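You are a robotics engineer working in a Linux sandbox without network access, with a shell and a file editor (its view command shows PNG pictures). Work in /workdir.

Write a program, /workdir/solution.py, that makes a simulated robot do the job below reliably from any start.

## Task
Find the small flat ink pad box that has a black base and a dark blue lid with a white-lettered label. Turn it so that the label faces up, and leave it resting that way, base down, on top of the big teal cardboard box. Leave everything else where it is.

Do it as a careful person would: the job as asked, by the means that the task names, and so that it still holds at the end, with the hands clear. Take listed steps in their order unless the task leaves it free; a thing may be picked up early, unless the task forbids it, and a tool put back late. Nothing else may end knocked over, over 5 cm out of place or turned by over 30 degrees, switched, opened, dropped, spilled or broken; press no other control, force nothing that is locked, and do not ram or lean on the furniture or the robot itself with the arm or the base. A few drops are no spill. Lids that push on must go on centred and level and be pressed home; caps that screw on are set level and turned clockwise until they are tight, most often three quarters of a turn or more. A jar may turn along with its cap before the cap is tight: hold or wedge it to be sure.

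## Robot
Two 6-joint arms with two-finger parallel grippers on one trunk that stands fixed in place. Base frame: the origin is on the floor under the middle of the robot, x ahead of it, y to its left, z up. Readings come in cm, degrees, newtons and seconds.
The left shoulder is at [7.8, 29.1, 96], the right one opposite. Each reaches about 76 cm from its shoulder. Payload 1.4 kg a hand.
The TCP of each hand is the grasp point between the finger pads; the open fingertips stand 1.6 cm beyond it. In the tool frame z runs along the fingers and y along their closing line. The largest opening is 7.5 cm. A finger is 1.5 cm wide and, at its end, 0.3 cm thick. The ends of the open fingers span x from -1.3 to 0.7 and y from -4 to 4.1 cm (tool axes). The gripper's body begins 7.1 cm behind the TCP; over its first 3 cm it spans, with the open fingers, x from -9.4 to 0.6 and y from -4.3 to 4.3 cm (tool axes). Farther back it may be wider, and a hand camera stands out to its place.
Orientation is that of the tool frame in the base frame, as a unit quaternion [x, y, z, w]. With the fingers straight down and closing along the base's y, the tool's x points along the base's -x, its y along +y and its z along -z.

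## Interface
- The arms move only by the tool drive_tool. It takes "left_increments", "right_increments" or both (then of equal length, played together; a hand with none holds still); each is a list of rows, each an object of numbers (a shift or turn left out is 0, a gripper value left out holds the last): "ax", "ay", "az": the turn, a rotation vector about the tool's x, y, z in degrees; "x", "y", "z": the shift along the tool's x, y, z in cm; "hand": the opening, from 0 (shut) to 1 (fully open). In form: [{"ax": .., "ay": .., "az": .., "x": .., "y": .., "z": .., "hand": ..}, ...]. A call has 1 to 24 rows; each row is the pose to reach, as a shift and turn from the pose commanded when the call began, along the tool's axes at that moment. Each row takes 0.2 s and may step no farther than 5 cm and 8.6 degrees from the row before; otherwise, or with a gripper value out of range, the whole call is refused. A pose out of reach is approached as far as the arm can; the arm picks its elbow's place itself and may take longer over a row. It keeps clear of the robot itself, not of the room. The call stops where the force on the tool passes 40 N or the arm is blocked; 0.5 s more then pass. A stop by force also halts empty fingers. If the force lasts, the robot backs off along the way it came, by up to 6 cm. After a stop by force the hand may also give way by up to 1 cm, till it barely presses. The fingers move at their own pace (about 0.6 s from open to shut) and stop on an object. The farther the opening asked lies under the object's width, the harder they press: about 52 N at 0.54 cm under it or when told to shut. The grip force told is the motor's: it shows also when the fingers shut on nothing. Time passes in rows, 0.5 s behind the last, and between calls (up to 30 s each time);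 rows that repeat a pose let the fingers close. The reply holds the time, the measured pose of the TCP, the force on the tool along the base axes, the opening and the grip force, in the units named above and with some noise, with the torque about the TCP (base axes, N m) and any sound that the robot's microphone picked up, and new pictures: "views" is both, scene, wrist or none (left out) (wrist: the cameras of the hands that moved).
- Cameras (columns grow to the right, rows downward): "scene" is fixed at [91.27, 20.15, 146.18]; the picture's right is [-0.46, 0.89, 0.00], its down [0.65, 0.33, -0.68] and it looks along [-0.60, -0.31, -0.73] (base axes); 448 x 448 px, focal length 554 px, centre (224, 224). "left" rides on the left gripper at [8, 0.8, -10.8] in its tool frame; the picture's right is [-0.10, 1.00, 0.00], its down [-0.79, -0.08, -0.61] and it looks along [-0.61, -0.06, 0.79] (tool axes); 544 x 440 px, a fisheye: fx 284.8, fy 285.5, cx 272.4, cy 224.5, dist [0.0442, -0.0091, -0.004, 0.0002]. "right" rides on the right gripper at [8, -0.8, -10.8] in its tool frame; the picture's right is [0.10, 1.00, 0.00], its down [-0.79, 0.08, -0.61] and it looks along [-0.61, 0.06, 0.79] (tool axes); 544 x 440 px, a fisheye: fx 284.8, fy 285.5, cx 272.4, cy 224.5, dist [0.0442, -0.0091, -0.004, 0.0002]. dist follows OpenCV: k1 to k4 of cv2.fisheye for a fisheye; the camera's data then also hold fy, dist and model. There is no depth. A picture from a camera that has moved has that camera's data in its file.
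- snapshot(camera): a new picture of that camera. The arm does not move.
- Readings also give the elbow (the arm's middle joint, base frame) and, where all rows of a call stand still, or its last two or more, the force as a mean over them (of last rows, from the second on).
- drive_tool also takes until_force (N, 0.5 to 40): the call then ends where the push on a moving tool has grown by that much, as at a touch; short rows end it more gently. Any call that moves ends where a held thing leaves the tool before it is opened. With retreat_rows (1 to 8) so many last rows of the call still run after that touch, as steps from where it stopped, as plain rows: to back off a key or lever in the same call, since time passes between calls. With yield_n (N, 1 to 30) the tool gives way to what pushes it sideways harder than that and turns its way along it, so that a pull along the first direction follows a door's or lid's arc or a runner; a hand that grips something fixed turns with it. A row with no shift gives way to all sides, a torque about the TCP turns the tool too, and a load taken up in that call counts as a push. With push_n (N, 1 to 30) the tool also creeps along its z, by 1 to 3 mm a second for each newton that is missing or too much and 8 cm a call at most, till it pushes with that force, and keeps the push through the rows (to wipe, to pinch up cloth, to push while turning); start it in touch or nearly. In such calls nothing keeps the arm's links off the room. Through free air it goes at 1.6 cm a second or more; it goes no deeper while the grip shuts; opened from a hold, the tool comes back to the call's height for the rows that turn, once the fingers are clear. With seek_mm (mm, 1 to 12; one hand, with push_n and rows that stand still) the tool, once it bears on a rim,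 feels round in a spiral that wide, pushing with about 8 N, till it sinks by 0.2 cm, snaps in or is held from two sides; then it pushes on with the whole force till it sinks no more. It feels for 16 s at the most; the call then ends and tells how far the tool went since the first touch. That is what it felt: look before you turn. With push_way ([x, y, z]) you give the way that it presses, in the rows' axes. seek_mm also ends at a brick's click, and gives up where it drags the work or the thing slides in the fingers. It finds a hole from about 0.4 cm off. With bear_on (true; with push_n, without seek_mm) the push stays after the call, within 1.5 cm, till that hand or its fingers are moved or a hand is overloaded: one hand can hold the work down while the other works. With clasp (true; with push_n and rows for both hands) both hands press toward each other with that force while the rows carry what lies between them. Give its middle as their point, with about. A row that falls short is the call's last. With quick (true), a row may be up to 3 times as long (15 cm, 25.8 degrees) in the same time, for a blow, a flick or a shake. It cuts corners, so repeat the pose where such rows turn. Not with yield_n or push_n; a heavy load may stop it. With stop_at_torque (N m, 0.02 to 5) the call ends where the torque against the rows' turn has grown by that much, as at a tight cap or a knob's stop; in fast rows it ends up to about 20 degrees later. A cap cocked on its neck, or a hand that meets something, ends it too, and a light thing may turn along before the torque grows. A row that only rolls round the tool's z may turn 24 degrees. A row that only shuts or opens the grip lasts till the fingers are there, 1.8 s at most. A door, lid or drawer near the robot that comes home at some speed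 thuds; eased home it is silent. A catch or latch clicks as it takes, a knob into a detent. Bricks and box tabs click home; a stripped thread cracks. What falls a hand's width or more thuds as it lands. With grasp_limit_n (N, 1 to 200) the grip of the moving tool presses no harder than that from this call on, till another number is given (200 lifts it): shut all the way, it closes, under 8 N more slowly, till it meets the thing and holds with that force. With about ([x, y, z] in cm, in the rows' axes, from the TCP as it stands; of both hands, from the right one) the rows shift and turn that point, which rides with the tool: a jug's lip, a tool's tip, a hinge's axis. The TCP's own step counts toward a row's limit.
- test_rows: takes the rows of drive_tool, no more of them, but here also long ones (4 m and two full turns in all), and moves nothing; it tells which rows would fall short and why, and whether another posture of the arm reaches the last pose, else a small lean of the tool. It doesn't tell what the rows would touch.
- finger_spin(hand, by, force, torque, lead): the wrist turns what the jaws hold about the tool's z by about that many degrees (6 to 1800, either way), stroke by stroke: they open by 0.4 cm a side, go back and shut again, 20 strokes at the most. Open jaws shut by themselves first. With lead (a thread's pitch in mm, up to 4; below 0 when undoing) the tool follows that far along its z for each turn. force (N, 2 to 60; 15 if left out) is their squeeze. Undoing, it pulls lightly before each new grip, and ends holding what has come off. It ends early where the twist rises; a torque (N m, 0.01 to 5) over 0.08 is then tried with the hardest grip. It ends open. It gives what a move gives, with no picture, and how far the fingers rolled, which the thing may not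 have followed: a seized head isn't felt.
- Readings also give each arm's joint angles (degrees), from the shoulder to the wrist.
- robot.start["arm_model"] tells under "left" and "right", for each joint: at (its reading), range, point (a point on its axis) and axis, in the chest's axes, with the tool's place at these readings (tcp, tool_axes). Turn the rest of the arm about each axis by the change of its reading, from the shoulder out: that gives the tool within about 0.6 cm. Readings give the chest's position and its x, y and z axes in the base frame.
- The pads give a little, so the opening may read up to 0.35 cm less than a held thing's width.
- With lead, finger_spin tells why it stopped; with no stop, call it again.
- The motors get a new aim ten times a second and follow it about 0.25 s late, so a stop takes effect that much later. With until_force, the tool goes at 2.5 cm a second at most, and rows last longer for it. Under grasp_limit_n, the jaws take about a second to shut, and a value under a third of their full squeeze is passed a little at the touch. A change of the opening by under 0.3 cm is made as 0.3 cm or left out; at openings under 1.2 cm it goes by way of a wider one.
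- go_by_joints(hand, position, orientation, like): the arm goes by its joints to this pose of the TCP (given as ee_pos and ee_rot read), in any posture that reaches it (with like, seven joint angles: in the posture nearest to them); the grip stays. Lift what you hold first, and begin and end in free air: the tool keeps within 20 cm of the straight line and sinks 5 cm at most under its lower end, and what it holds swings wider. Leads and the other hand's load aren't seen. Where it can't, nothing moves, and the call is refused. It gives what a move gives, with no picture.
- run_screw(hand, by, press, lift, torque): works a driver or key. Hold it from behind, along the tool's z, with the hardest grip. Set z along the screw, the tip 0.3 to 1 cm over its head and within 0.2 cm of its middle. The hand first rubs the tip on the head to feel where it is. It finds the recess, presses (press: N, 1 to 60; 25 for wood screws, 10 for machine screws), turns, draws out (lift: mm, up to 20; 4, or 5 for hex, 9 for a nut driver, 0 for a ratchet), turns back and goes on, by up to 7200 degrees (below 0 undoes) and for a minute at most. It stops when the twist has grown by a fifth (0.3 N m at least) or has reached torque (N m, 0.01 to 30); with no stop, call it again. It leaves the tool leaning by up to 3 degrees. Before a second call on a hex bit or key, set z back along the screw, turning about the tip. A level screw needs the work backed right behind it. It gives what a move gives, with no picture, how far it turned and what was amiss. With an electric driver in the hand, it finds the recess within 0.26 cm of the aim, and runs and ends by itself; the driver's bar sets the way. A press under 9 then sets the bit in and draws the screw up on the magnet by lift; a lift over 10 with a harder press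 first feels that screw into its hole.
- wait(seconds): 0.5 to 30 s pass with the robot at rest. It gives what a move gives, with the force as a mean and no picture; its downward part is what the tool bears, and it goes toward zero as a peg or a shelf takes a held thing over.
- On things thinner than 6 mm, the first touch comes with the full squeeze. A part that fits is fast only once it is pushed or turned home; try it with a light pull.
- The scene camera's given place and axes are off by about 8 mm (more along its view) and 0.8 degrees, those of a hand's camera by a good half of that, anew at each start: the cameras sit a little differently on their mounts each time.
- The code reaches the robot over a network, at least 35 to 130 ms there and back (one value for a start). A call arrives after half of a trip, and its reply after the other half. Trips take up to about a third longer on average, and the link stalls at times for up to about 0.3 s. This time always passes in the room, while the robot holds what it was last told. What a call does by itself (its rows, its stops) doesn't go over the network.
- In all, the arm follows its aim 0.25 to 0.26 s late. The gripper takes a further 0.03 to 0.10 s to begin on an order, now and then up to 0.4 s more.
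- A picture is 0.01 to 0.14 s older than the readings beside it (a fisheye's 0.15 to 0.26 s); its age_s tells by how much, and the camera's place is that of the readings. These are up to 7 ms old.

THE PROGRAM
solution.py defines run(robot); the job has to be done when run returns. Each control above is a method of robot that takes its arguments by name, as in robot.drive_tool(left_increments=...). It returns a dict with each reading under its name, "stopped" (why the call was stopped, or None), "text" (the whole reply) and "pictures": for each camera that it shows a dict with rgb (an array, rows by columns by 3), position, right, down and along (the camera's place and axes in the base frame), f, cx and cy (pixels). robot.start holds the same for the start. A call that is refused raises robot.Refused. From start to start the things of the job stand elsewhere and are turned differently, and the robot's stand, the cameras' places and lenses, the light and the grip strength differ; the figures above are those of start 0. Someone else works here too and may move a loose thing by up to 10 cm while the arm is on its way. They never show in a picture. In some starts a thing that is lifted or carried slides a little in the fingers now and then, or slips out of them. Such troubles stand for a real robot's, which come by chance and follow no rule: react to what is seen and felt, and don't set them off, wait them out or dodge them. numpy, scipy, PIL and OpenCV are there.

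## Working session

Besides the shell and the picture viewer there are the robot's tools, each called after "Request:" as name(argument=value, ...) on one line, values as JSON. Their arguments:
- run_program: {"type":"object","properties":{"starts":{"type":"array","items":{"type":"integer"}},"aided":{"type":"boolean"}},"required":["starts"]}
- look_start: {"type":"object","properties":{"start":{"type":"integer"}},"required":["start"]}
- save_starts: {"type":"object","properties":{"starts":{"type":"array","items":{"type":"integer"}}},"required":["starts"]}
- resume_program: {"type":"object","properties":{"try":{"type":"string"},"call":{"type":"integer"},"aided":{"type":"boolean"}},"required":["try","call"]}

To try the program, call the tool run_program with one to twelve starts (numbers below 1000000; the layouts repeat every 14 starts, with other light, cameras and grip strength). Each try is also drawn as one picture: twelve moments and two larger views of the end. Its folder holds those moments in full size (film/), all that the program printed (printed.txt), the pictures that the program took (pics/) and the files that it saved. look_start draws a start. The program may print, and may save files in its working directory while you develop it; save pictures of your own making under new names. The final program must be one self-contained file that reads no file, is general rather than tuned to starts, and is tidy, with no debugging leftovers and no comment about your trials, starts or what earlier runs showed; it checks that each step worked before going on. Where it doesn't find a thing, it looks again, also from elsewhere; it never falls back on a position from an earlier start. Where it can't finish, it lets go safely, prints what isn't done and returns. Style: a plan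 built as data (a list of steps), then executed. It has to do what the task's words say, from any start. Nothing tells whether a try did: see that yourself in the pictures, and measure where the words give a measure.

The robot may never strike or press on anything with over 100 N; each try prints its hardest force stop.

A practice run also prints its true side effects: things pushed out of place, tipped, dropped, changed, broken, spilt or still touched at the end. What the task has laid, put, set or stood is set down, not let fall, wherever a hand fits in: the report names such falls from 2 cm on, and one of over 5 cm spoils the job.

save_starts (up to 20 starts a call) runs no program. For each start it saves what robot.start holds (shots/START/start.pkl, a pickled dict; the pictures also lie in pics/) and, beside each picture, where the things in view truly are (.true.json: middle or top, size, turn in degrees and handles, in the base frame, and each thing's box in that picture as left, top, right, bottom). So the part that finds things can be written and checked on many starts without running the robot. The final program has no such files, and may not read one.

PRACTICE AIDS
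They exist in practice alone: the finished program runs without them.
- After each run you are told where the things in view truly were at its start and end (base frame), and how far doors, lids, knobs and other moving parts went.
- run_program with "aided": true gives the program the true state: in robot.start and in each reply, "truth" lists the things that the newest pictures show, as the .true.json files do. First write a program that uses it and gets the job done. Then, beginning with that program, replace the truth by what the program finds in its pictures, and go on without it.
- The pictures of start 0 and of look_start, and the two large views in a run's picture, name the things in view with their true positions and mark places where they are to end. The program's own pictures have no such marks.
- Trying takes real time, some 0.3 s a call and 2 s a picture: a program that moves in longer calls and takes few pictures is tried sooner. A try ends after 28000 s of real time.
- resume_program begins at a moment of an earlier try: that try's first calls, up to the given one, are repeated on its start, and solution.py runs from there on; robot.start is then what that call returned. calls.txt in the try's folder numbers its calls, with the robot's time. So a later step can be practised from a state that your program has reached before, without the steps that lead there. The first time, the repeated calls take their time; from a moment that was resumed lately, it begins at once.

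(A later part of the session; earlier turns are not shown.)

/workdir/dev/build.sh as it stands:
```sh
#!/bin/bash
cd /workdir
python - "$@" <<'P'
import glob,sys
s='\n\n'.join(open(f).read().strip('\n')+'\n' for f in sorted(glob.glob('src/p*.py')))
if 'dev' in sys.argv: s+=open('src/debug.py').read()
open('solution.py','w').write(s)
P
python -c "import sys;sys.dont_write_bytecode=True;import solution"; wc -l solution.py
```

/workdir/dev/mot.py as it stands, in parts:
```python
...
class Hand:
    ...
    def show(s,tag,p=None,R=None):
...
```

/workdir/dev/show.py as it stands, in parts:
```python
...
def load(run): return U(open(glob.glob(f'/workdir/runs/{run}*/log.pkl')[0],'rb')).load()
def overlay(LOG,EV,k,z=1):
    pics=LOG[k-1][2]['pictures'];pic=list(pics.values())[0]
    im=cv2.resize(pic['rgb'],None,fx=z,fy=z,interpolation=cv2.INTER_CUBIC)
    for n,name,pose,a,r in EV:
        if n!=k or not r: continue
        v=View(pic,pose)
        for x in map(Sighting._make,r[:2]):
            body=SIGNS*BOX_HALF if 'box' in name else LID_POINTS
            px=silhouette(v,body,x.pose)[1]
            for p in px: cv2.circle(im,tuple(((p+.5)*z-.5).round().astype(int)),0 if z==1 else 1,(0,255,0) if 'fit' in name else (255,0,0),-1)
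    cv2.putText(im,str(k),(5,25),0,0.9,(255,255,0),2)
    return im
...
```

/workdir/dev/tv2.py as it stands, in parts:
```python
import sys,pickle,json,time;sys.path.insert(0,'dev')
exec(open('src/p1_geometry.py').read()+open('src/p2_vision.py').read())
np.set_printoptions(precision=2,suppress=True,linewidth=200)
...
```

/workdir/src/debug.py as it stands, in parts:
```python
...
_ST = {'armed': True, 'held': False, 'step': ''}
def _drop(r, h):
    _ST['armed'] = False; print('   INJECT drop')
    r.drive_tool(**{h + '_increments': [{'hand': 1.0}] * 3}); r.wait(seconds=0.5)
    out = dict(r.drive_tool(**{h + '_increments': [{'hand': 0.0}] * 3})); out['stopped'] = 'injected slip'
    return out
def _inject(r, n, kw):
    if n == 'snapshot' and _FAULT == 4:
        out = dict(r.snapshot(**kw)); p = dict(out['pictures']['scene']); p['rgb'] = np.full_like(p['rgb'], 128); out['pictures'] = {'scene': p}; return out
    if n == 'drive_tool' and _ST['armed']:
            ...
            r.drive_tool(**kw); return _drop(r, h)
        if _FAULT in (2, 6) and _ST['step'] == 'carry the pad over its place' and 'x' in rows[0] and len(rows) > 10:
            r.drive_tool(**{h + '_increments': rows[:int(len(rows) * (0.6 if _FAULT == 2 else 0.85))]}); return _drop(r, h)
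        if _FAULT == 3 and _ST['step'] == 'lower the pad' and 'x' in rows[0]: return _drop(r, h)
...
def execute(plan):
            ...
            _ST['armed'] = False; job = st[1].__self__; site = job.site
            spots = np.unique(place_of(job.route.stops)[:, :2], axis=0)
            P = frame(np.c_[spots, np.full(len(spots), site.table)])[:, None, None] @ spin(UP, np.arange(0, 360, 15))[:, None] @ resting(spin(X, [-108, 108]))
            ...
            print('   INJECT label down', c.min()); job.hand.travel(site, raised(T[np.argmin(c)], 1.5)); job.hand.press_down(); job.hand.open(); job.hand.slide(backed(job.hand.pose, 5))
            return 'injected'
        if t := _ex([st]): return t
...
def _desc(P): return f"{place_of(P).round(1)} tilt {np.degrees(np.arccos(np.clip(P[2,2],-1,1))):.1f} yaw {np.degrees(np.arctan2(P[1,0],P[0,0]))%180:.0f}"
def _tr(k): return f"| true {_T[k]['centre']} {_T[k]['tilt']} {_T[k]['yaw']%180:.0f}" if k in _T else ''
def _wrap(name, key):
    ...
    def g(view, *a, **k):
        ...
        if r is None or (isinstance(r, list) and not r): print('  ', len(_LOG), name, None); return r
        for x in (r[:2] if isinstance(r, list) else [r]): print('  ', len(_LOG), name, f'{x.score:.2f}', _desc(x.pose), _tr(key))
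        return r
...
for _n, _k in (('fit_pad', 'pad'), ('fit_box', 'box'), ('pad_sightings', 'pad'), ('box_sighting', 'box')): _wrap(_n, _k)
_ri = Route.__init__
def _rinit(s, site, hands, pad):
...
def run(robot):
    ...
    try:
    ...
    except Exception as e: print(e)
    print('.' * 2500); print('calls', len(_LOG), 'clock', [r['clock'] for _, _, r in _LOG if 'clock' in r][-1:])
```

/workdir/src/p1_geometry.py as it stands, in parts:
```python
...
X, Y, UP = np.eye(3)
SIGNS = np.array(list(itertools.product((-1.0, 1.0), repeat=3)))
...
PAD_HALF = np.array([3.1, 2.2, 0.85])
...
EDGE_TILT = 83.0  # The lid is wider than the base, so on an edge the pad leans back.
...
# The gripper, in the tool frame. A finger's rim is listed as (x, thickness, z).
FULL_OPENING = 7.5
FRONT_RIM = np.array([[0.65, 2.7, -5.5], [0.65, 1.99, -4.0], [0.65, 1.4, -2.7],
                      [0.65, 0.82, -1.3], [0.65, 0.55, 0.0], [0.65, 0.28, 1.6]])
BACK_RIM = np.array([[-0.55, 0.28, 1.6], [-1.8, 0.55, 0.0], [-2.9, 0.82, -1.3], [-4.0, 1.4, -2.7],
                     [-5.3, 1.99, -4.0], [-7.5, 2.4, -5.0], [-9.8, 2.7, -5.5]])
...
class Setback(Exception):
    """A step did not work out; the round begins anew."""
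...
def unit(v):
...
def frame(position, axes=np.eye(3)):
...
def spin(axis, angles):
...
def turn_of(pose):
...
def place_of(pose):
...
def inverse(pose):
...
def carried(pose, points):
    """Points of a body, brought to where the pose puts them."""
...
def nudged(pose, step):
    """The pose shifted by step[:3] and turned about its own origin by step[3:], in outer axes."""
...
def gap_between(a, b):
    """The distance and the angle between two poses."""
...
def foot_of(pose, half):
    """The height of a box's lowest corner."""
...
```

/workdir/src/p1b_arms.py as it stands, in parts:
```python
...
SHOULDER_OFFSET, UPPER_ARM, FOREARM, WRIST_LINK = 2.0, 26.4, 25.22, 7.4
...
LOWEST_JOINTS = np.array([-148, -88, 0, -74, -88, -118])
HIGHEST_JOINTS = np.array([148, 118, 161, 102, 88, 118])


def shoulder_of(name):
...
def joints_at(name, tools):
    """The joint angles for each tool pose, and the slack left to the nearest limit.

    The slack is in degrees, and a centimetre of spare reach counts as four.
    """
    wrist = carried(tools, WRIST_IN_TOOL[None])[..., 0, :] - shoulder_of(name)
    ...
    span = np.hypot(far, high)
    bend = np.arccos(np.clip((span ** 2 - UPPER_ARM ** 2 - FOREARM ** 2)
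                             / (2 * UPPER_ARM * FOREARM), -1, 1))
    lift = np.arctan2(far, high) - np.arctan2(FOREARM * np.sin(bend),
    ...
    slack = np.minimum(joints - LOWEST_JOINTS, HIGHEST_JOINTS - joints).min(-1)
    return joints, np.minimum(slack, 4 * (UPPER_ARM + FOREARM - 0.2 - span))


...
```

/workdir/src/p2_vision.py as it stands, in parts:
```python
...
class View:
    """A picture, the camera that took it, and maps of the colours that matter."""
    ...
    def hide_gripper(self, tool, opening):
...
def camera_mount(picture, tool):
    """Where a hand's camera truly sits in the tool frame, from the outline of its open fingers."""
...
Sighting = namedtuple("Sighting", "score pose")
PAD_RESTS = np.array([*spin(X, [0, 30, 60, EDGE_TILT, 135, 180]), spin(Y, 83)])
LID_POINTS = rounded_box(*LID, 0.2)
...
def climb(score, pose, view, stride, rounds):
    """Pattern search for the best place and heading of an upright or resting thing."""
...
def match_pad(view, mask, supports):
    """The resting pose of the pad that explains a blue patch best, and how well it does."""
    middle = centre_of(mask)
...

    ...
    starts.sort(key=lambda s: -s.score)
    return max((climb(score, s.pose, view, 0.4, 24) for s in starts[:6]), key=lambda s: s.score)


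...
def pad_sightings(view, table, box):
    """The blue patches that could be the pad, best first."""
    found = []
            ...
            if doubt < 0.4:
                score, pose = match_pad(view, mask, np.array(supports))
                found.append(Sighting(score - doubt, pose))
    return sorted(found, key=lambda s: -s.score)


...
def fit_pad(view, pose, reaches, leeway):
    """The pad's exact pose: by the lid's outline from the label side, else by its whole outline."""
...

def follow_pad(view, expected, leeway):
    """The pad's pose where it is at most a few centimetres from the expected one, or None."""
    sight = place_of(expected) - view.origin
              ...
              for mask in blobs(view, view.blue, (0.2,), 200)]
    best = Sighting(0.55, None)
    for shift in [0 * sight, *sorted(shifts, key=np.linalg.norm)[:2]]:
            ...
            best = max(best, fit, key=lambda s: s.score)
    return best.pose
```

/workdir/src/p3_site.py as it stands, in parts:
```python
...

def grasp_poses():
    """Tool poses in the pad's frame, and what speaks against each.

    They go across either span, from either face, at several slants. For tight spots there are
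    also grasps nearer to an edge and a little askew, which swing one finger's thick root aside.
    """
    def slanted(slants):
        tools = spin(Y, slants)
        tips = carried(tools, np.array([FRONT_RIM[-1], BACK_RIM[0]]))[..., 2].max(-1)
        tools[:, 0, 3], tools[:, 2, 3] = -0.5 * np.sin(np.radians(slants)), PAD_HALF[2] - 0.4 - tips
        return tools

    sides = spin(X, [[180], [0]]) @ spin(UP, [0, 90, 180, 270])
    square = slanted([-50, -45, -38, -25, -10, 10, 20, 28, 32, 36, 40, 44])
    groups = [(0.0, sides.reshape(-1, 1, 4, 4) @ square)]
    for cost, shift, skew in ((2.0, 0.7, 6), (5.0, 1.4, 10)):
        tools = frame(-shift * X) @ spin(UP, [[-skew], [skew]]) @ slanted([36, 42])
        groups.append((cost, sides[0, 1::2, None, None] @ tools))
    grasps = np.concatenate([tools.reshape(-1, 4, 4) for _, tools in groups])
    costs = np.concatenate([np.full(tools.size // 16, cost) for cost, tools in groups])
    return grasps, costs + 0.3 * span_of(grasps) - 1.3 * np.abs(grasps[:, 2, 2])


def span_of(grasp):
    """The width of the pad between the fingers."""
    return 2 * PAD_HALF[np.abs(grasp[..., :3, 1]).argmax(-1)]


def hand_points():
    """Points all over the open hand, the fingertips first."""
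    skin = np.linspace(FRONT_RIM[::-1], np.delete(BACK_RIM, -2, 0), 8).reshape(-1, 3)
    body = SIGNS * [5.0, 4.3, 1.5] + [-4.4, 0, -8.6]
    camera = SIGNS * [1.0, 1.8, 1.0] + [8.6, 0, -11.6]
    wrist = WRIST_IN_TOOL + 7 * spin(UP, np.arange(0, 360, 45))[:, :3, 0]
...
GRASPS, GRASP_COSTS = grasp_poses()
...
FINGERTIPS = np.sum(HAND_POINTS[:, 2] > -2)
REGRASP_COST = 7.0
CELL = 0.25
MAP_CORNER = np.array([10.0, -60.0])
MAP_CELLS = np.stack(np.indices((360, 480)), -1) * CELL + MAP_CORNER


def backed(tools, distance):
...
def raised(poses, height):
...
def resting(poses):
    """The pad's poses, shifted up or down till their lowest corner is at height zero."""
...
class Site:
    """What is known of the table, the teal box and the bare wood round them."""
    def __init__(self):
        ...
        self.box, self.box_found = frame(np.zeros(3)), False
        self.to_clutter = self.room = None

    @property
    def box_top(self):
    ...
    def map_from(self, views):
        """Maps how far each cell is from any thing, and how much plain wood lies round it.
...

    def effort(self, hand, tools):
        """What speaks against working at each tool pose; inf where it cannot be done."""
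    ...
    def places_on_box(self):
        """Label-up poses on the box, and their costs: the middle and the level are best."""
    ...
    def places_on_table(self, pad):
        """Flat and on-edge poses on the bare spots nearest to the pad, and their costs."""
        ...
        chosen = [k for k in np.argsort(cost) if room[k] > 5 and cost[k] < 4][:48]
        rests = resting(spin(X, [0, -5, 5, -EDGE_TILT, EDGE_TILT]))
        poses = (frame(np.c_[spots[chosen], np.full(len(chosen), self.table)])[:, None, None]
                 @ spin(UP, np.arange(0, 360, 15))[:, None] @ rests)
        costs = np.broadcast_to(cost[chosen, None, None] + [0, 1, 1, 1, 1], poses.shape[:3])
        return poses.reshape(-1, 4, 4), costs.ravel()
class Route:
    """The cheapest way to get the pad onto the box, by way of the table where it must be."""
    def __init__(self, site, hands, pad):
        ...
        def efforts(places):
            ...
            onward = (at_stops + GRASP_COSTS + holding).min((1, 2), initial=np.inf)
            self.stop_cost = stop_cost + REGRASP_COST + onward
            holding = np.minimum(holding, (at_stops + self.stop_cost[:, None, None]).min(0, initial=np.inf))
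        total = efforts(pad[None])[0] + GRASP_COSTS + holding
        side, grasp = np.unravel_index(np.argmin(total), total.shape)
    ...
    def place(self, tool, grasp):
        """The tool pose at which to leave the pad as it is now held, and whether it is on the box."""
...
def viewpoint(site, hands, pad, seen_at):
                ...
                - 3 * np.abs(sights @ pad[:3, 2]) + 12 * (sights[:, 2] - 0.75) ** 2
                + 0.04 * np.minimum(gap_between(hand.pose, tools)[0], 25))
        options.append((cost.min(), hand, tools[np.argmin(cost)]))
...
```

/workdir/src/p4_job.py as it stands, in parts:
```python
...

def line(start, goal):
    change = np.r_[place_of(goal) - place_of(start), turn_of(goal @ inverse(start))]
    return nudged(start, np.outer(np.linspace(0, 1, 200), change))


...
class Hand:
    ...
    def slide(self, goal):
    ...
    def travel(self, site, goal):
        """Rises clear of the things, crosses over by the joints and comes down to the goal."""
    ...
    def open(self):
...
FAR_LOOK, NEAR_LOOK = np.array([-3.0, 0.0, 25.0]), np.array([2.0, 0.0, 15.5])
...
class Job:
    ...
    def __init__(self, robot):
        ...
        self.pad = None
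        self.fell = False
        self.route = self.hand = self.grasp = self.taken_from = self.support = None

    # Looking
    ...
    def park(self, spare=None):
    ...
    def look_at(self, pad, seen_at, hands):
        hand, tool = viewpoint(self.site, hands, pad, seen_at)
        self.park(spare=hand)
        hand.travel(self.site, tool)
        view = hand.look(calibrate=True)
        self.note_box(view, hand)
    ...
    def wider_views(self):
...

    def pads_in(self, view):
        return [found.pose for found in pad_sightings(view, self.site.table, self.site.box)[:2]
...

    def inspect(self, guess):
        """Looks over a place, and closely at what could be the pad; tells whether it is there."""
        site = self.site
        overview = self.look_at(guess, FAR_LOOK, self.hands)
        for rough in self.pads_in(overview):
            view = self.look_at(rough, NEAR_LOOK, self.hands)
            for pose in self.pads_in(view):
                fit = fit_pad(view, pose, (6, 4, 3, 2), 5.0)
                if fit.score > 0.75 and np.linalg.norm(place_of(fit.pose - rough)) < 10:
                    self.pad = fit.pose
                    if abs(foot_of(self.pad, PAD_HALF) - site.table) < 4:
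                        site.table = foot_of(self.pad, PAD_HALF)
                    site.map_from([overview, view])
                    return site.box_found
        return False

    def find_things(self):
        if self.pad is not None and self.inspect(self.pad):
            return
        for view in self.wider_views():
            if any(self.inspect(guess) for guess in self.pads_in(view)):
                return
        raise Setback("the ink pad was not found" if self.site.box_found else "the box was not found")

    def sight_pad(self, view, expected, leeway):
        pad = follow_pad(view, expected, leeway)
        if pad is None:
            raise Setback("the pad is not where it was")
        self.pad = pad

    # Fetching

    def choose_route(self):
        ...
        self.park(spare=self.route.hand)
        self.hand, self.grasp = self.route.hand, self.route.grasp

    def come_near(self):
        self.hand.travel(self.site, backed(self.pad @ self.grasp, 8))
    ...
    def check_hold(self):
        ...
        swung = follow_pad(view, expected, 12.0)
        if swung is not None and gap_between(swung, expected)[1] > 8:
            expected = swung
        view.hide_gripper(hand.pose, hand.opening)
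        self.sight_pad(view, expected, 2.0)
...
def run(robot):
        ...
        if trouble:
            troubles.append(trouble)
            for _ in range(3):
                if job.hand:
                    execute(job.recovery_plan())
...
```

View /workdir/runs/014_start7009/film.png

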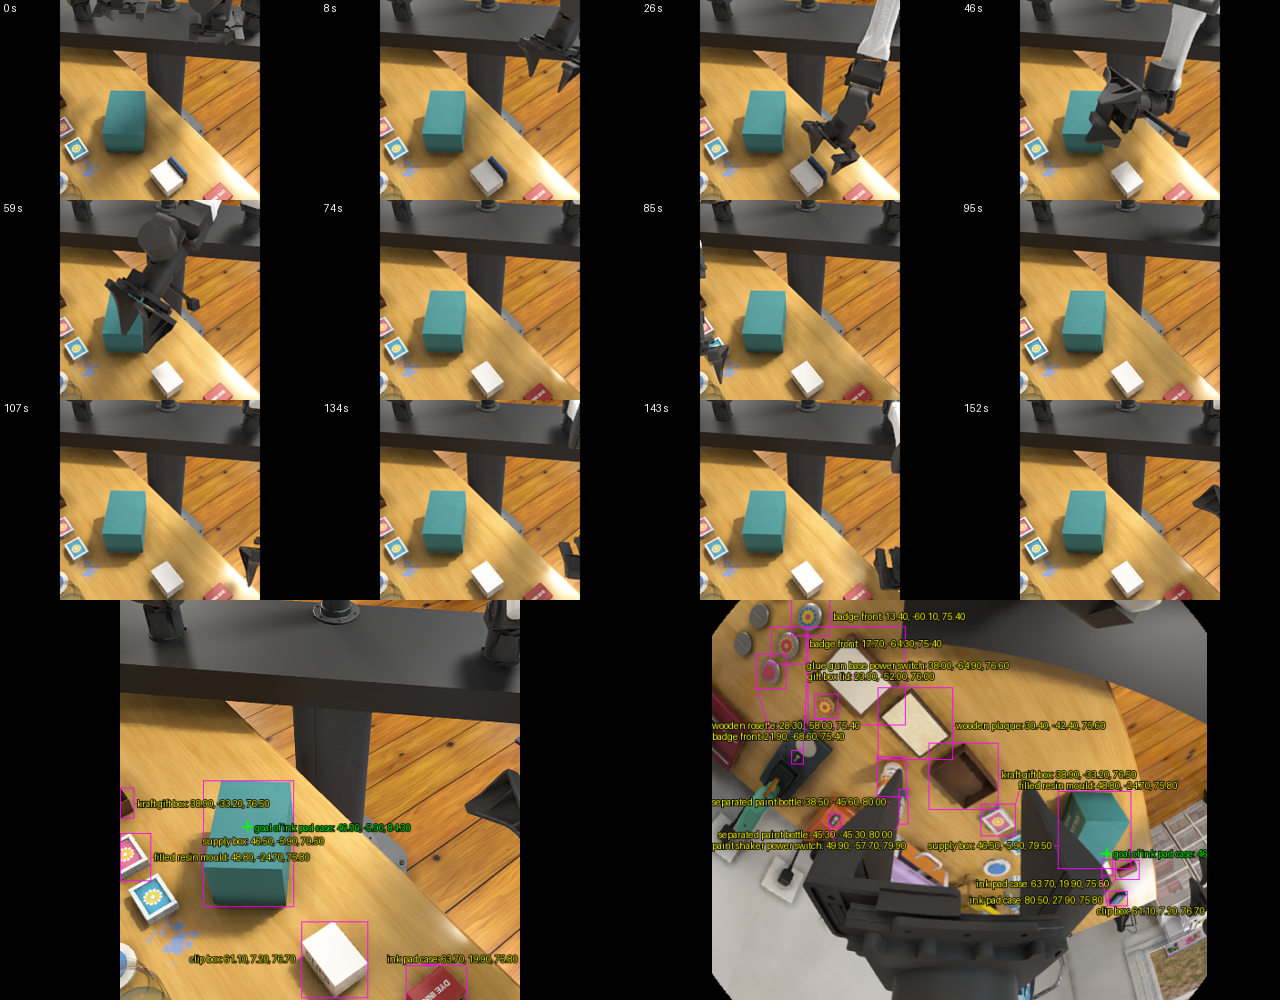

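```bash
cd /workdir; cp -r src dev/src_bak_014; python - <<'P'
def edit(path,*pairs):
    s=open(path).read()
    for a,b in pairs:
        assert s.count(a)==1,(path,a,s.count(a))
        s=s.replace(a,b)
    open(path,'w').write(s)
edit('src/p1b_arms.py',
('''HIGHEST_JOINTS = np.array([148, 118, 161, 102, 88, 118])
''','''HIGHEST_JOINTS = np.array([148, 118, 161, 102, 88, 118])
LONGEST_SPAN = 50.8  # From shoulder to wrist; a straighter elbow could snap through.
'''),
('''    The slack is in degrees, and a centimetre of spare reach counts as four.
''','''    A pose that is too far is drawn in. The slack is in degrees, and a centimetre of spare
    reach counts as six.
'''),
('''    bend = np.arccos(np.clip((span ** 2 - UPPER_ARM ** 2 - FOREARM ** 2)
''','''    bend = np.arccos(np.clip((np.minimum(span, LONGEST_SPAN) ** 2 - UPPER_ARM ** 2 - FOREARM ** 2)
'''),
('4 * (UPPER_ARM + FOREARM - 0.2 - span)','6 * (LONGEST_SPAN - span)'))
edit('src/p2_vision.py',
('PAD_RESTS = np.array([*spin(X, [0, 30, 60, EDGE_TILT, 135, 180]), spin(Y, 83)])',
 'PAD_RESTS = np.array([*spin(X, [0, 25, 55, EDGE_TILT, 125, 155, 180]), *spin(Y, [35, 83, 145])])'),
('''    """The resting pose of the pad that explains a blue patch best, and how well it does."""''',
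 '''    """The resting poses of the pad that explain a blue patch best, and how well they do."""'''),
('''    return max((climb(score, s.pose, view, 0.4, 24) for s in starts[:6]), key=lambda s: s.score)''',
 '''    return [climb(score, start.pose, view, 0.4, 24) for start in starts[:7]]'''),
('''    """The blue patches that could be the pad, best first."""''','''    """The poses in which blue patches could be the pad, best first."""'''),
('''                score, pose = match_pad(view, mask, np.array(supports))
                found.append(Sighting(score - doubt, pose))
    return sorted(found, key=lambda s: -s.score)
''','''                found += [Sighting(score - doubt, pose)
                          for score, pose in match_pad(view, mask, np.array(supports))]
    return sorted((s for s in found if s.score > 0.45), key=lambda s: -s.score)


def pad_guesses(view, table, box):
    """The two likeliest places of the pad, as poses."""
    guesses = []
    for _, pose in pad_sightings(view, table, box):
        if all(gap_between(pose, guess)[0] > 6 for guess in guesses):
            guesses.append(pose)
    return guesses[:2]
'''),
('''def follow_pad(view, expected, leeway):
    """The pad's pose where it is at most a few centimetres from the expected one, or None."""''',
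'''def measure_pad(view, table, box, guess):
    """The pad's exact pose near a guessed place, however it rests there, or None."""
    fits = [(fit_pad(view, pose, (6, 4, 3, 2), 8.0), score)
            for score, pose in pad_sightings(view, table, box) if gap_between(pose, guess)[0] < 10]
    fits = [(fit.score + score, fit.pose) for fit, score in fits if fit.score > 0.75]
    return max(fits, key=lambda fit: fit[0])[1] if fits else None


def follow_pad(view, expected, leeway):
    """The best fit of the pad within a few centimetres of the expected pose."""'''),
('''    best = Sighting(0.55, None)''','''    best = Sighting(0.0, expected)'''),
('''    return best.pose
''','''    return best
'''))
edit('src/p3_site.py',
('''    They go across either span, from either face, at several slants. For tight spots there are
    also grasps nearer to an edge and a little askew, which swing one finger's thick root aside.
''','''    They go across either span, from either face, at several slants; those that show the face to
    the camera are preferred. For tight spots there are also grasps nearer to an edge and a little
    askew, which swing one finger's thick root aside.
'''),
('''    return grasps, costs + 0.3 * span_of(grasps) - 1.3 * np.abs(grasps[:, 2, 2])
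''','''    grazing = np.maximum(0.6 - np.abs(grasps[:, 2, :3] @ unit(CAMERA_IN_TOOL)), 0)
    return grasps, costs + 0.3 * span_of(grasps) - 1.3 * np.abs(grasps[:, 2, 2]) + 8 * grazing
'''),
('''    camera = SIGNS * [1.0, 1.8, 1.0] + [8.6, 0, -11.6]''','''    camera = SIGNS * [1.0, 1.8, 1.0] + CAMERA_IN_TOOL'''),
('''        self.to_clutter = self.room = None
''','''        self.to_clutter = self.room = None
        self.tried_in_vain = []
'''),
('''    def effort(self, hand, tools):''','''    def misgivings(self, tools):
        """A cost for tool poses like those that were tried in vain."""
        gaps = [gap_between(tried, tools) for tried in self.tried_in_vain]
        return sum(3.0 * ((distance < 6) & (angle < 20)) for distance, angle in gaps)

    def effort(self, hand, tools):'''),
('spin(X, [0, -5, 5, -EDGE_TILT, EDGE_TILT])','spin(X, [0, -5, 5, -EDGE_TILT, EDGE_TILT, 180])'),
('[0, 1, 1, 1, 1]','[0, 1, 1, 1, 1, 0]'),
('total = efforts(pad[None])[0] + GRASP_COSTS + holding','total = efforts(pad[None])[0] + GRASP_COSTS + holding + site.misgivings(pad @ GRASPS)'),
('''                + 0.04 * np.minimum(gap_between(hand.pose, tools)[0], 25))''','''                + 0.04 * np.minimum(gap_between(hand.pose, tools)[0], 25) + site.misgivings(tools))'''))
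edit('src/p1_geometry.py',('''FULL_OPENING = 7.5
''','''FULL_OPENING = 7.5
CAMERA_IN_TOOL = np.array([8.6, 0.0, -11.6])
'''))
s=open('src/p4_job.py').read()
a=s.index('    def pads_in(self, view):'); b=s.index('    # Fetching')
s=s[:a]+'''    def inspect(self, guess):
        """Looks over a place, and closely at what could be the pad; tells whether it is there."""
        site = self.site
        overview = self.look_at(guess, FAR_LOOK, self.hands)
        for rough in pad_guesses(overview, site.table, site.box):
            view = self.look_at(rough, NEAR_LOOK, self.hands)
            if (pad := measure_pad(view, site.table, site.box, rough)) is not None:
                self.pad = pad
                if -4 < foot_of(pad, PAD_HALF) - site.table < 2:
                    site.table = foot_of(pad, PAD_HALF)
                site.map_from([overview, view])
                return site.box_found
        return False

    def find_things(self):
        site, self.tried = self.site, []
        if self.pad is not None and self.inspect(self.pad):
            return
        for view in self.wider_views():
            if any(self.inspect(guess) for guess in pad_guesses(view, site.table, site.box)):
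                return
        raise Setback("the ink pad was not found" if site.box_found else "the box was not found")

    def sight_pad(self, view, expected, leeway):
        """Corrects the pad's pose by a view, the more fully the better the outline fits."""
        score, pose = follow_pad(view, expected, leeway)
        if score < 0.4:
            raise Setback("the pad is not where it was")
        self.pad = between(expected, pose, np.clip((score - 0.5) / 0.35, 0, 1))

'''+s[b:]
open('src/p4_job.py','w').write(s)
edit('src/p4_job.py',
('''def line(start, goal):
    change = np.r_[place_of(goal) - place_of(start), turn_of(goal @ inverse(start))]
    return nudged(start, np.outer(np.linspace(0, 1, 200), change))
''','''def between(start, goal, shares):
    change = np.r_[place_of(goal) - place_of(start), turn_of(goal @ inverse(start))]
    return nudged(start, np.multiply.outer(shares, change))


def line(start, goal):
    return between(start, goal, np.linspace(0, 1, 200))
'''),
('''        self.fell = False
        self.route =''','''        self.fell = False
        self.tried = []
        self.route ='''),
('''        self.park(spare=hand)
        hand.travel(self.site, tool)
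''','''        self.tried.append(tool)
        self.park(spare=hand)
        hand.travel(self.site, tool)
'''),
('''        self.hand, self.grasp = self.route.hand, self.route.grasp
''','''        self.hand, self.grasp = self.route.hand, self.route.grasp
        self.tried.append(self.pad @ self.grasp)
'''),
('''        if swung is not None and gap_between(swung, expected)[1] > 8:
            expected = swung
''','''        if swung.score > 0.8 and gap_between(swung.pose, expected)[1] > 8:
            expected = swung.pose
'''),
('''            troubles.append(trouble)
''','''            troubles.append(trouble)
            job.site.tried_in_vain += job.tried
'''))
d=open('src/debug.py').read()
d=d.replace("out['stopped'] = 'injected slip'","_ST['n'] = _ST.get('n', 0) + 1; _ST['armed'] = _FAULT == 7 and _ST['n'] < 3; out['stopped'] = 'injected slip %d' % _ST['n']")
d=d.replace("if _FAULT in (2, 6) and","if _FAULT in (2, 6, 7) and").replace("(0.6 if _FAULT == 2 else 0.85)","{2: 0.6, 6: 0.85, 7: np.random.default_rng(len(_LOG) + int(os.getcwd().split('start')[-1])).uniform(0.3, 0.95)}[_FAULT]")
a=d.index("            spots = np.unique"); b=d.index("            return 'injected'")
d=d[:a]+'''            job.hand.slide(raised(backed(job.hand.pose, 3), 1)); T = job.hand.pose; P = T @ inverse(job.grasp)
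            job.hand.slide(frame(place_of(P)) @ spin(T[:3, 1], 28) @ frame(-place_of(P)) @ T if (spin(T[:3, 1], 28) @ P)[2, 2] < P[2, 2] else frame(place_of(P)) @ spin(T[:3, 1], -28) @ frame(-place_of(P)) @ T)
            print('   INJECT label down'); job.hand.open()
'''+d[b:]
d=d.replace("for x in (r[:2] if isinstance(r, list) else [r]): print(","for x in (r[:1] if isinstance(r, list) else [r] if name != 'fit_pad' or len(a) < 2 or a[1] != (6, 4, 3, 2) else []): print(")
d=d.replace("_ri = Route.__init__","""_mp = measure_pad
def measure_pad(*a):
    r = _mp(*a); print('  ', len(_LOG), 'measured', None if r is None else _desc(r), _tr('pad')); _EV.append((len(_LOG), 'measure_pad', a[0].pose, (), [] if r is None else [(1, r)])); return r
_ri = Route.__init__""")
open('src/debug.py','w').write(d)
P
sed -i "s/        if n!=k or not r: continue/        if n!=k or not r or (name=='fit_pad' and a[1]==(6,4,3,2) and any(e[1]=='measure_pad' for e in EV)): continue/; s/(0,255,0) if 'fit' in name/(0,255,0) if 'fit' in name or 'measure' in name/; s/r\[:2\])/r[:1])/" dev/show.py
dev/build.sh dev; cat dev/rt.py
```

```text
1293 solution.py
# route choice on true layouts
exec(open('/workdir/dev/load.py').read())
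class H:
    def __init__(s,n): s.name=n
    def joints(s,t): return joints_at(s.name,t)
hands=[H('left'),H('right')]
for s in map(int,sys.argv[1:]):
    st,P,B,T=shot(s);site=Site();site.box=B;site.box_found=True
    site.map_from([View(st['pictures']['scene'])])
    site.to_clutter=np.maximum(site.to_clutter,0)
    t=time.time();r=Route(site,hands,P);t=time.time()-t
    k=np.argmin(np.abs(GRASPS-r.grasp).sum((1,2)));G=P@r.grasp
    off=min(distance_to_box(carried(backed(G,d),HAND_POINTS),B,BOX_HALF).min() for d in np.arange(0,8,.25))
    tool,on=r.place(raised(G,3),r.grasp)
    print(s,r.hand.name,k,'cost %.1f'%r.cost,'slant %.0f'%np.degrees(np.arcsin(r.grasp[2,0])),place_of(r.grasp),'off %.2f'%off,'slack %.1f'%r.hand.joints(G)[1],'on box',on,'%.1fs'%t)
```

```bash
cd /workdir; cat > dev/feas.py <<'P'
# feasibility of dropped-pad poses on logged maps
exec(open('/workdir/dev/show.py').read().split("if __name__")[0])
from multiprocessing import Pool
class H:
    def __init__(s,n): s.name=n
    def joints(s,t): return joints_at(s.name,t)
hands=[H('left'),H('right')]
RUNS=dict(zip(range(14),'012_start112 013_start113 011_start100 011_start101 011_start102 011_start103 011_start104 011_start105 011_start106 011_start107 012_start108 012_start109 011_start110 011_start111'.split()))
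def site_of(run):
    st,LOG,EV=load(run);site=Site();views=[]
    for n,name,pose,a,r in EV:
        pics=LOG[n-1][2]['pictures']
        if name=='pad_sightings' and 'scene' not in pics:
            h=list(pics)[0];v=View(pics[h],pose);rep=LOG[n-1][2]
            mount=camera_mount(st['pictures'][h],frame(st[h+'_ee_pos'],Rotation.from_quat(st[h+'_ee_rot']).as_matrix()))[0]
            v.hide_gripper(pose@inverse(mount),7.5);views.append(v);site.box=a[1]
        if name=='fit_pad': P=r[0][1];break
    site.table=foot_of(P,PAD_HALF);site.box_found=True;site.map_from(views[:2]);return site,P
def study(L):
    site,P=site_of(RUNS[L]);t=time.time();r0=Route(site,hands,P);t=time.time()-t
    on_box,box_cost=site.places_on_box();stops,stop_cost=site.places_on_table(P)
    efforts=lambda places:np.stack([site.effort(h,places[:,None]@GRASPS) for h in hands],1)
    at=efforts(stops);holding=(efforts(on_box)+box_cost[:,None,None]).min(0)
    for _ in range(3):
        sc=stop_cost+REGRASP_COST+(at+GRASP_COSTS+holding).min((1,2));holding=np.minimum(holding,(at+sc[:,None,None]).min(0))
    rng=np.random.default_rng(L);out=[]
    u=rng.uniform(0,1,(600,1));xy=place_of(P)[:2]*u+place_of(site.box)[:2]*(1-u)+rng.normal(0,6,(600,2))
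    cell=((xy-MAP_CORNER)/CELL).astype(int);xy=xy[site.to_clutter[tuple(cell.T)]>2.8][:150]
    for tilt in (0,180,83):
        pads=frame(np.c_[xy,np.full(len(xy),site.table)])@spin(UP,rng.uniform(0,360,len(xy)))@resting(spin(X,tilt))
        c=(efforts(pads)+GRASP_COSTS+holding).min((1,2));out.append('%3.0f%% %4.1f'%(100*np.isfinite(c).mean(),np.median(c[np.isfinite(c)]) if np.isfinite(c).any() else -1))
    k=np.argmin(np.abs(GRASPS-r0.grasp).sum((1,2)))
    return f"{L:2d} {r0.hand.name[0]} g{k} {r0.cost:.1f} box {r0.place(raised(P@r0.grasp,3),r0.grasp)[1]} {t:.1f}s | n={len(xy)} up {out[0]} | down {out[1]} | edge {out[2]}"
if __name__=='__main__':
    with Pool(4) as p: print(*p.map(study,range(14)),sep='\n')
P
nproc; time OMP_NUM_THREADS=1 python dev/feas.py
```

```text
2
 0 r g97 11.7 box True 9.4s | n=150 up 100%  7.8 | down   0% -1.0 | edge  97% 20.4
 1 l g22 19.6 box False 2.9s | n=150 up  67% 11.2 | down   0% -1.0 | edge  26% 19.0
 2 l g21 7.9 box True 8.8s | n=150 up  85%  7.4 | down   0% -1.0 | edge  61% 19.3
 3 l g21 10.2 box True 6.6s | n=112 up  81%  8.2 | down   0% -1.0 | edge  52% 15.4
 4 l g22 17.6 box True 7.6s | n=119 up  87%  7.8 | down   0% -1.0 | edge  77% 20.4
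 5 l g21 18.2 box False 7.0s | n=150 up  67% 10.2 | down   0% -1.0 | edge  57% 20.2
 6 l g21 5.6 box True 10.3s | n=150 up  87%  8.1 | down   0% -1.0 | edge  57% 16.6
 7 l g23 5.1 box True 10.8s | n=150 up  93%  6.2 | down   0% -1.0 | edge  71% 16.1
 8 l g22 6.4 box True 8.7s | n=138 up  95%  6.6 | down   0% -1.0 | edge  68%  9.4
 9 l g22 5.3 box True 10.0s | n=150 up  88%  5.2 | down   0% -1.0 | edge  79% 20.0
10 l g96 15.0 box True 8.0s | n=75 up  84%  7.3 | down   0% -1.0 | edge  56% 14.3
11 l g21 6.6 box True 8.1s | n=150 up  85%  7.0 | down   0% -1.0 | edge  54% 14.0
12 l g21 17.9 box False 7.7s | n=150 up  87%  8.5 | down   0% -1.0 | edge  69% 18.8
13 l g21 5.7 box True 7.8s | n=121 up  82%  7.1 | down   0% -1.0 | edge  34%  6.7
real	1m8.920s
user	1m56.136s
sys	0m13.014s
```

```bash
cd /workdir; cat > dev/ed.py <<'P'
def edit(path,*pairs):
    s=open(path).read()
    for a,b in pairs:
        assert s.count(a)==1,(path,a,s.count(a))
        s=s.replace(a,b)
    open(path,'w').write(s)
def span(path,a,b,new):
    s=open(path).read();i=s.index(a);j=s.index(b,i);open(path,'w').write(s[:i]+new+s[j:])
P
python - <<'P'
exec(open('/workdir/dev/ed.py').read())
span('src/p3_site.py','def grasp_poses():','def span_of','''def grasp_poses():
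    """Tool poses in the pad's frame, and what speaks against each."""
    def slanted(slants, shift=0.0):
        tools = spin(Y, slants)
        tips = carried(tools, np.array([FRONT_RIM[-1], BACK_RIM[0]]))[..., 2].max(-1)
        tools[:, 0, 3] = -0.5 * np.sin(np.radians(slants)) - shift * np.sign(slants)
        tools[:, 2, 3] = PAD_HALF[2] - 0.4 - tips
        return tools

    def skewed(skew, shift):
        return frame(-shift * X) @ spin(UP, [[-skew], [skew]]) @ slanted([36, 42])

    sides = (spin(X, [[180], [0]]) @ spin(UP, [0, 90, 180, 270]))[..., None, :, :]
    groups = [
        # Across either span, from the label's or the base's side.
        (0.0, sides @ slanted([-50, -45, -38, -25, -10, 10, 20, 28, 32, 36, 40, 44])),
        # Near an edge and a little askew, which swings one finger's thick root out of the way.
        (2.0, sides[0, 1::2, None] @ skewed(6, 0.7)),
        (5.0, sides[0, 1::2, None] @ skewed(10, 1.4)),
        # Near an edge of the base, which leaves room to stand the pad up.
        (0.5, sides[1, 1::2] @ slanted([-45, 26, 32], 0.9)),
        # By the two faces, to turn a standing pad that nothing else can take.
        (PINCH, spin(UP, [[[0]], [[180]]]) @ frame(1.2 * Y) @ spin(X, 90)
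         @ spin(UP, [[0], [180]]) @ spin(Y, [-45, -25, 0, 25])),
    ]
    grasps = np.concatenate([tools.reshape(-1, 4, 4) for _, tools in groups])
    costs = np.concatenate([np.full(tools.size // 16, cost) for cost, tools in groups])
    grazing = np.maximum(0.6 - np.abs(grasps[:, 2, :3] @ unit(CAMERA_IN_TOOL)), 0)
    return grasps, costs + 0.3 * span_of(grasps) - 1.3 * np.abs(grasps[:, 2, 2]) + 8 * grazing


'''.replace('PINCH',"float(__import__('os').environ.get('PINCH',12))"))
edit('src/p3_site.py',
('''REGRASP_COST = 7.0
''','''REGRASP_COST = 7.0
# The tilts at which the pad may be left on the table, their costs, and which one each settles to.
STOP_TILTS = (0, 180, EDGE_TILT, -EDGE_TILT, 5, -5, 96, -96)
STOP_COSTS = (0, 0, 1, 1, 1, 1, 2, 2)
SETTLES_TO = [0, 1, 2, 3, 0, 0, 2, 3]
'''),
('''        rests = resting(spin(X, [0, -5, 5, -EDGE_TILT, EDGE_TILT, 180]))
''',''),
('@ spin(UP, np.arange(0, 360, 15))[:, None] @ rests)','@ spin(UP, np.arange(0, 360, 15))[:, None] @ resting(spin(X, STOP_TILTS)))'),
('[0, 1, 1, 1, 1, 0]','STOP_COSTS'),
('''            self.stop_cost = stop_cost + REGRASP_COST + onward
''','''            onward = onward.reshape(-1, len(STOP_TILTS))[:, SETTLES_TO].ravel()
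            self.stop_cost = stop_cost + REGRASP_COST + onward
'''))
edit('dev/feas.py',("(at+GRASP_COSTS+holding).min((1,2));","(at+GRASP_COSTS+holding).min((1,2)).reshape(-1,8)[:,SETTLES_TO].ravel();"),("t=time.time();r0=Route(site,hands,P);t=time.time()-t","t=time.time()"),
("""    k=np.argmin(np.abs(GRASPS-r0.grasp).sum((1,2)))
    return f"{L:2d} {r0.hand.name[0]} g{k} {r0.cost:.1f} box {r0.place(raised(P@r0.grasp,3),r0.grasp)[1]} {t:.1f}s""","""    T=efforts(P[None])[0]+GRASP_COSTS+holding;t=time.time()-t
    return f"{L:2d} g{T.argmin()%len(GRASPS)} {T.min():.1f} pinch {T[:,-16:].min():.1f} {t:.1f}s"""),("Pool(4)","Pool(2)"))
P
for p in 12 inf; do PINCH=$p OMP_NUM_THREADS=1 python dev/feas.py; done
```

```text
 0 g97 11.7 pinch 38.7 6.2s | n=150 up 100%  7.8 | down  99% 28.4 | edge  99% 20.6
 1 g22 19.6 pinch inf 3.0s | n=150 up  67% 11.2 | down  66% 55.8 | edge  69% 35.0
 2 g21 7.9 pinch inf 4.9s | n=150 up  85%  7.4 | down  81% 35.4 | edge  83% 28.6
 3 g21 10.2 pinch inf 4.0s | n=112 up  81%  8.2 | down  79% 41.3 | edge  76% 21.1
 4 g22 17.6 pinch inf 5.0s | n=119 up  87%  7.8 | down  86% 25.5 | edge  90% 20.2
 5 g21 18.2 pinch inf 4.8s | n=150 up  67% 10.2 | down  69% 35.3 | edge  74% 23.3
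 6 g21 5.6 pinch inf 6.3s | n=150 up  87%  8.1 | down  84% 47.1 | edge  82% 33.6
 7 g23 5.1 pinch inf 6.5s | n=150 up  93%  6.2 | down  94% 41.2 | edge  94% 29.2
 8 g22 6.4 pinch inf 5.4s | n=138 up  95%  6.6 | down  90% 46.2 | edge  93% 32.5
 9 g22 5.3 pinch inf 6.2s | n=150 up  88%  5.2 | down  87% 50.5 | edge  93% 31.8
10 g96 15.0 pinch inf 4.7s | n=75 up  84%  7.3 | down  83% 34.1 | edge  87% 21.2
11 g21 6.6 pinch inf 5.9s | n=150 up  85%  7.0 | down  82% 42.0 | edge  85% 33.1
12 g21 17.9 pinch inf 5.2s | n=150 up  87%  8.5 | down  87% 41.2 | edge  87% 26.0
13 g21 5.7 pinch inf 5.1s | n=121 up  82%  7.1 | down  80% 74.4 | edge  87% 37.4
 0 g97 11.7 pinch inf 5.8s | n=150 up 100%  7.8 | down  99% 28.4 | edge  97% 20.5
 1 g22 19.6 pinch inf 2.6s | n=150 up  67% 11.2 | down   0% -1.0 | edge  26% 19.0
 2 g21 7.9 pinch inf 5.1s | n=150 up  85%  7.4 | down  81% 35.4 | edge  61% 19.3
 3 g21 10.2 pinch inf 3.4s | n=112 up  81%  8.2 | down  79% 41.3 | edge  52% 15.4
 4 g22 17.6 pinch inf 4.8s | n=119 up  87%  7.8 | down  86% 25.5 | edge  77% 20.1
 5 g21 18.2 pinch inf 5.0s | n=150 up  67% 10.2 | down  69% 35.3 | edge  57% 20.2
 6 g21 5.6 pinch inf 6.0s | n=150 up  87%  8.1 | down  84% 47.1 | edge  57% 16.6
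 7 g23 5.1 pinch inf 6.8s | n=150 up  93%  6.2 | down  94% 41.2 | edge  71% 16.1
 8 g22 6.4 pinch inf 5.4s | n=138 up  95%  6.6 | down  90% 46.2 | edge  68%  9.4
 9 g22 5.3 pinch inf 6.2s | n=150 up  88%  5.2 | down  87% 52.9 | edge  79% 20.0
10 g96 15.0 pinch inf 4.8s | n=75 up  84%  7.3 | down  83% 34.1 | edge  56% 14.3
11 g21 6.6 pinch inf 5.8s | n=150 up  85%  7.0 | down  82% 42.0 | edge  54% 14.0
12 g21 17.9 pinch inf 4.9s | n=150 up  87%  8.5 | down  87% 41.2 | edge  69% 18.8
13 g21 5.7 pinch inf 5.0s | n=121 up  82%  7.1 | down   0% -1.0 | edge  34%  6.7
```

```bash
cd /workdir; sed -i "s/float(__import__('os').environ.get('PINCH',12))/12.0/" src/p3_site.py; sed -i "s/print('.' \* 2500)/print('.' * 2500)/" src/debug.py; dev/build.sh dev; cat > dev/lf.sh <<'E'
#!/bin/bash
# lf.sh RUN : one line per event after the first injection
grep -e INJECT -e measured -e route -e Could -e Done -e 'Not done' -e Trace /workdir/runs/$1/printed.txt | grep -v 'injected slip' | sed -e 's/  */ /g' -e 's/sag \[[^]]*\] //' | cut -c1-130 | tail -n +3
E
chmod +x dev/lf.sh
```

```text
1303 solution.py
```

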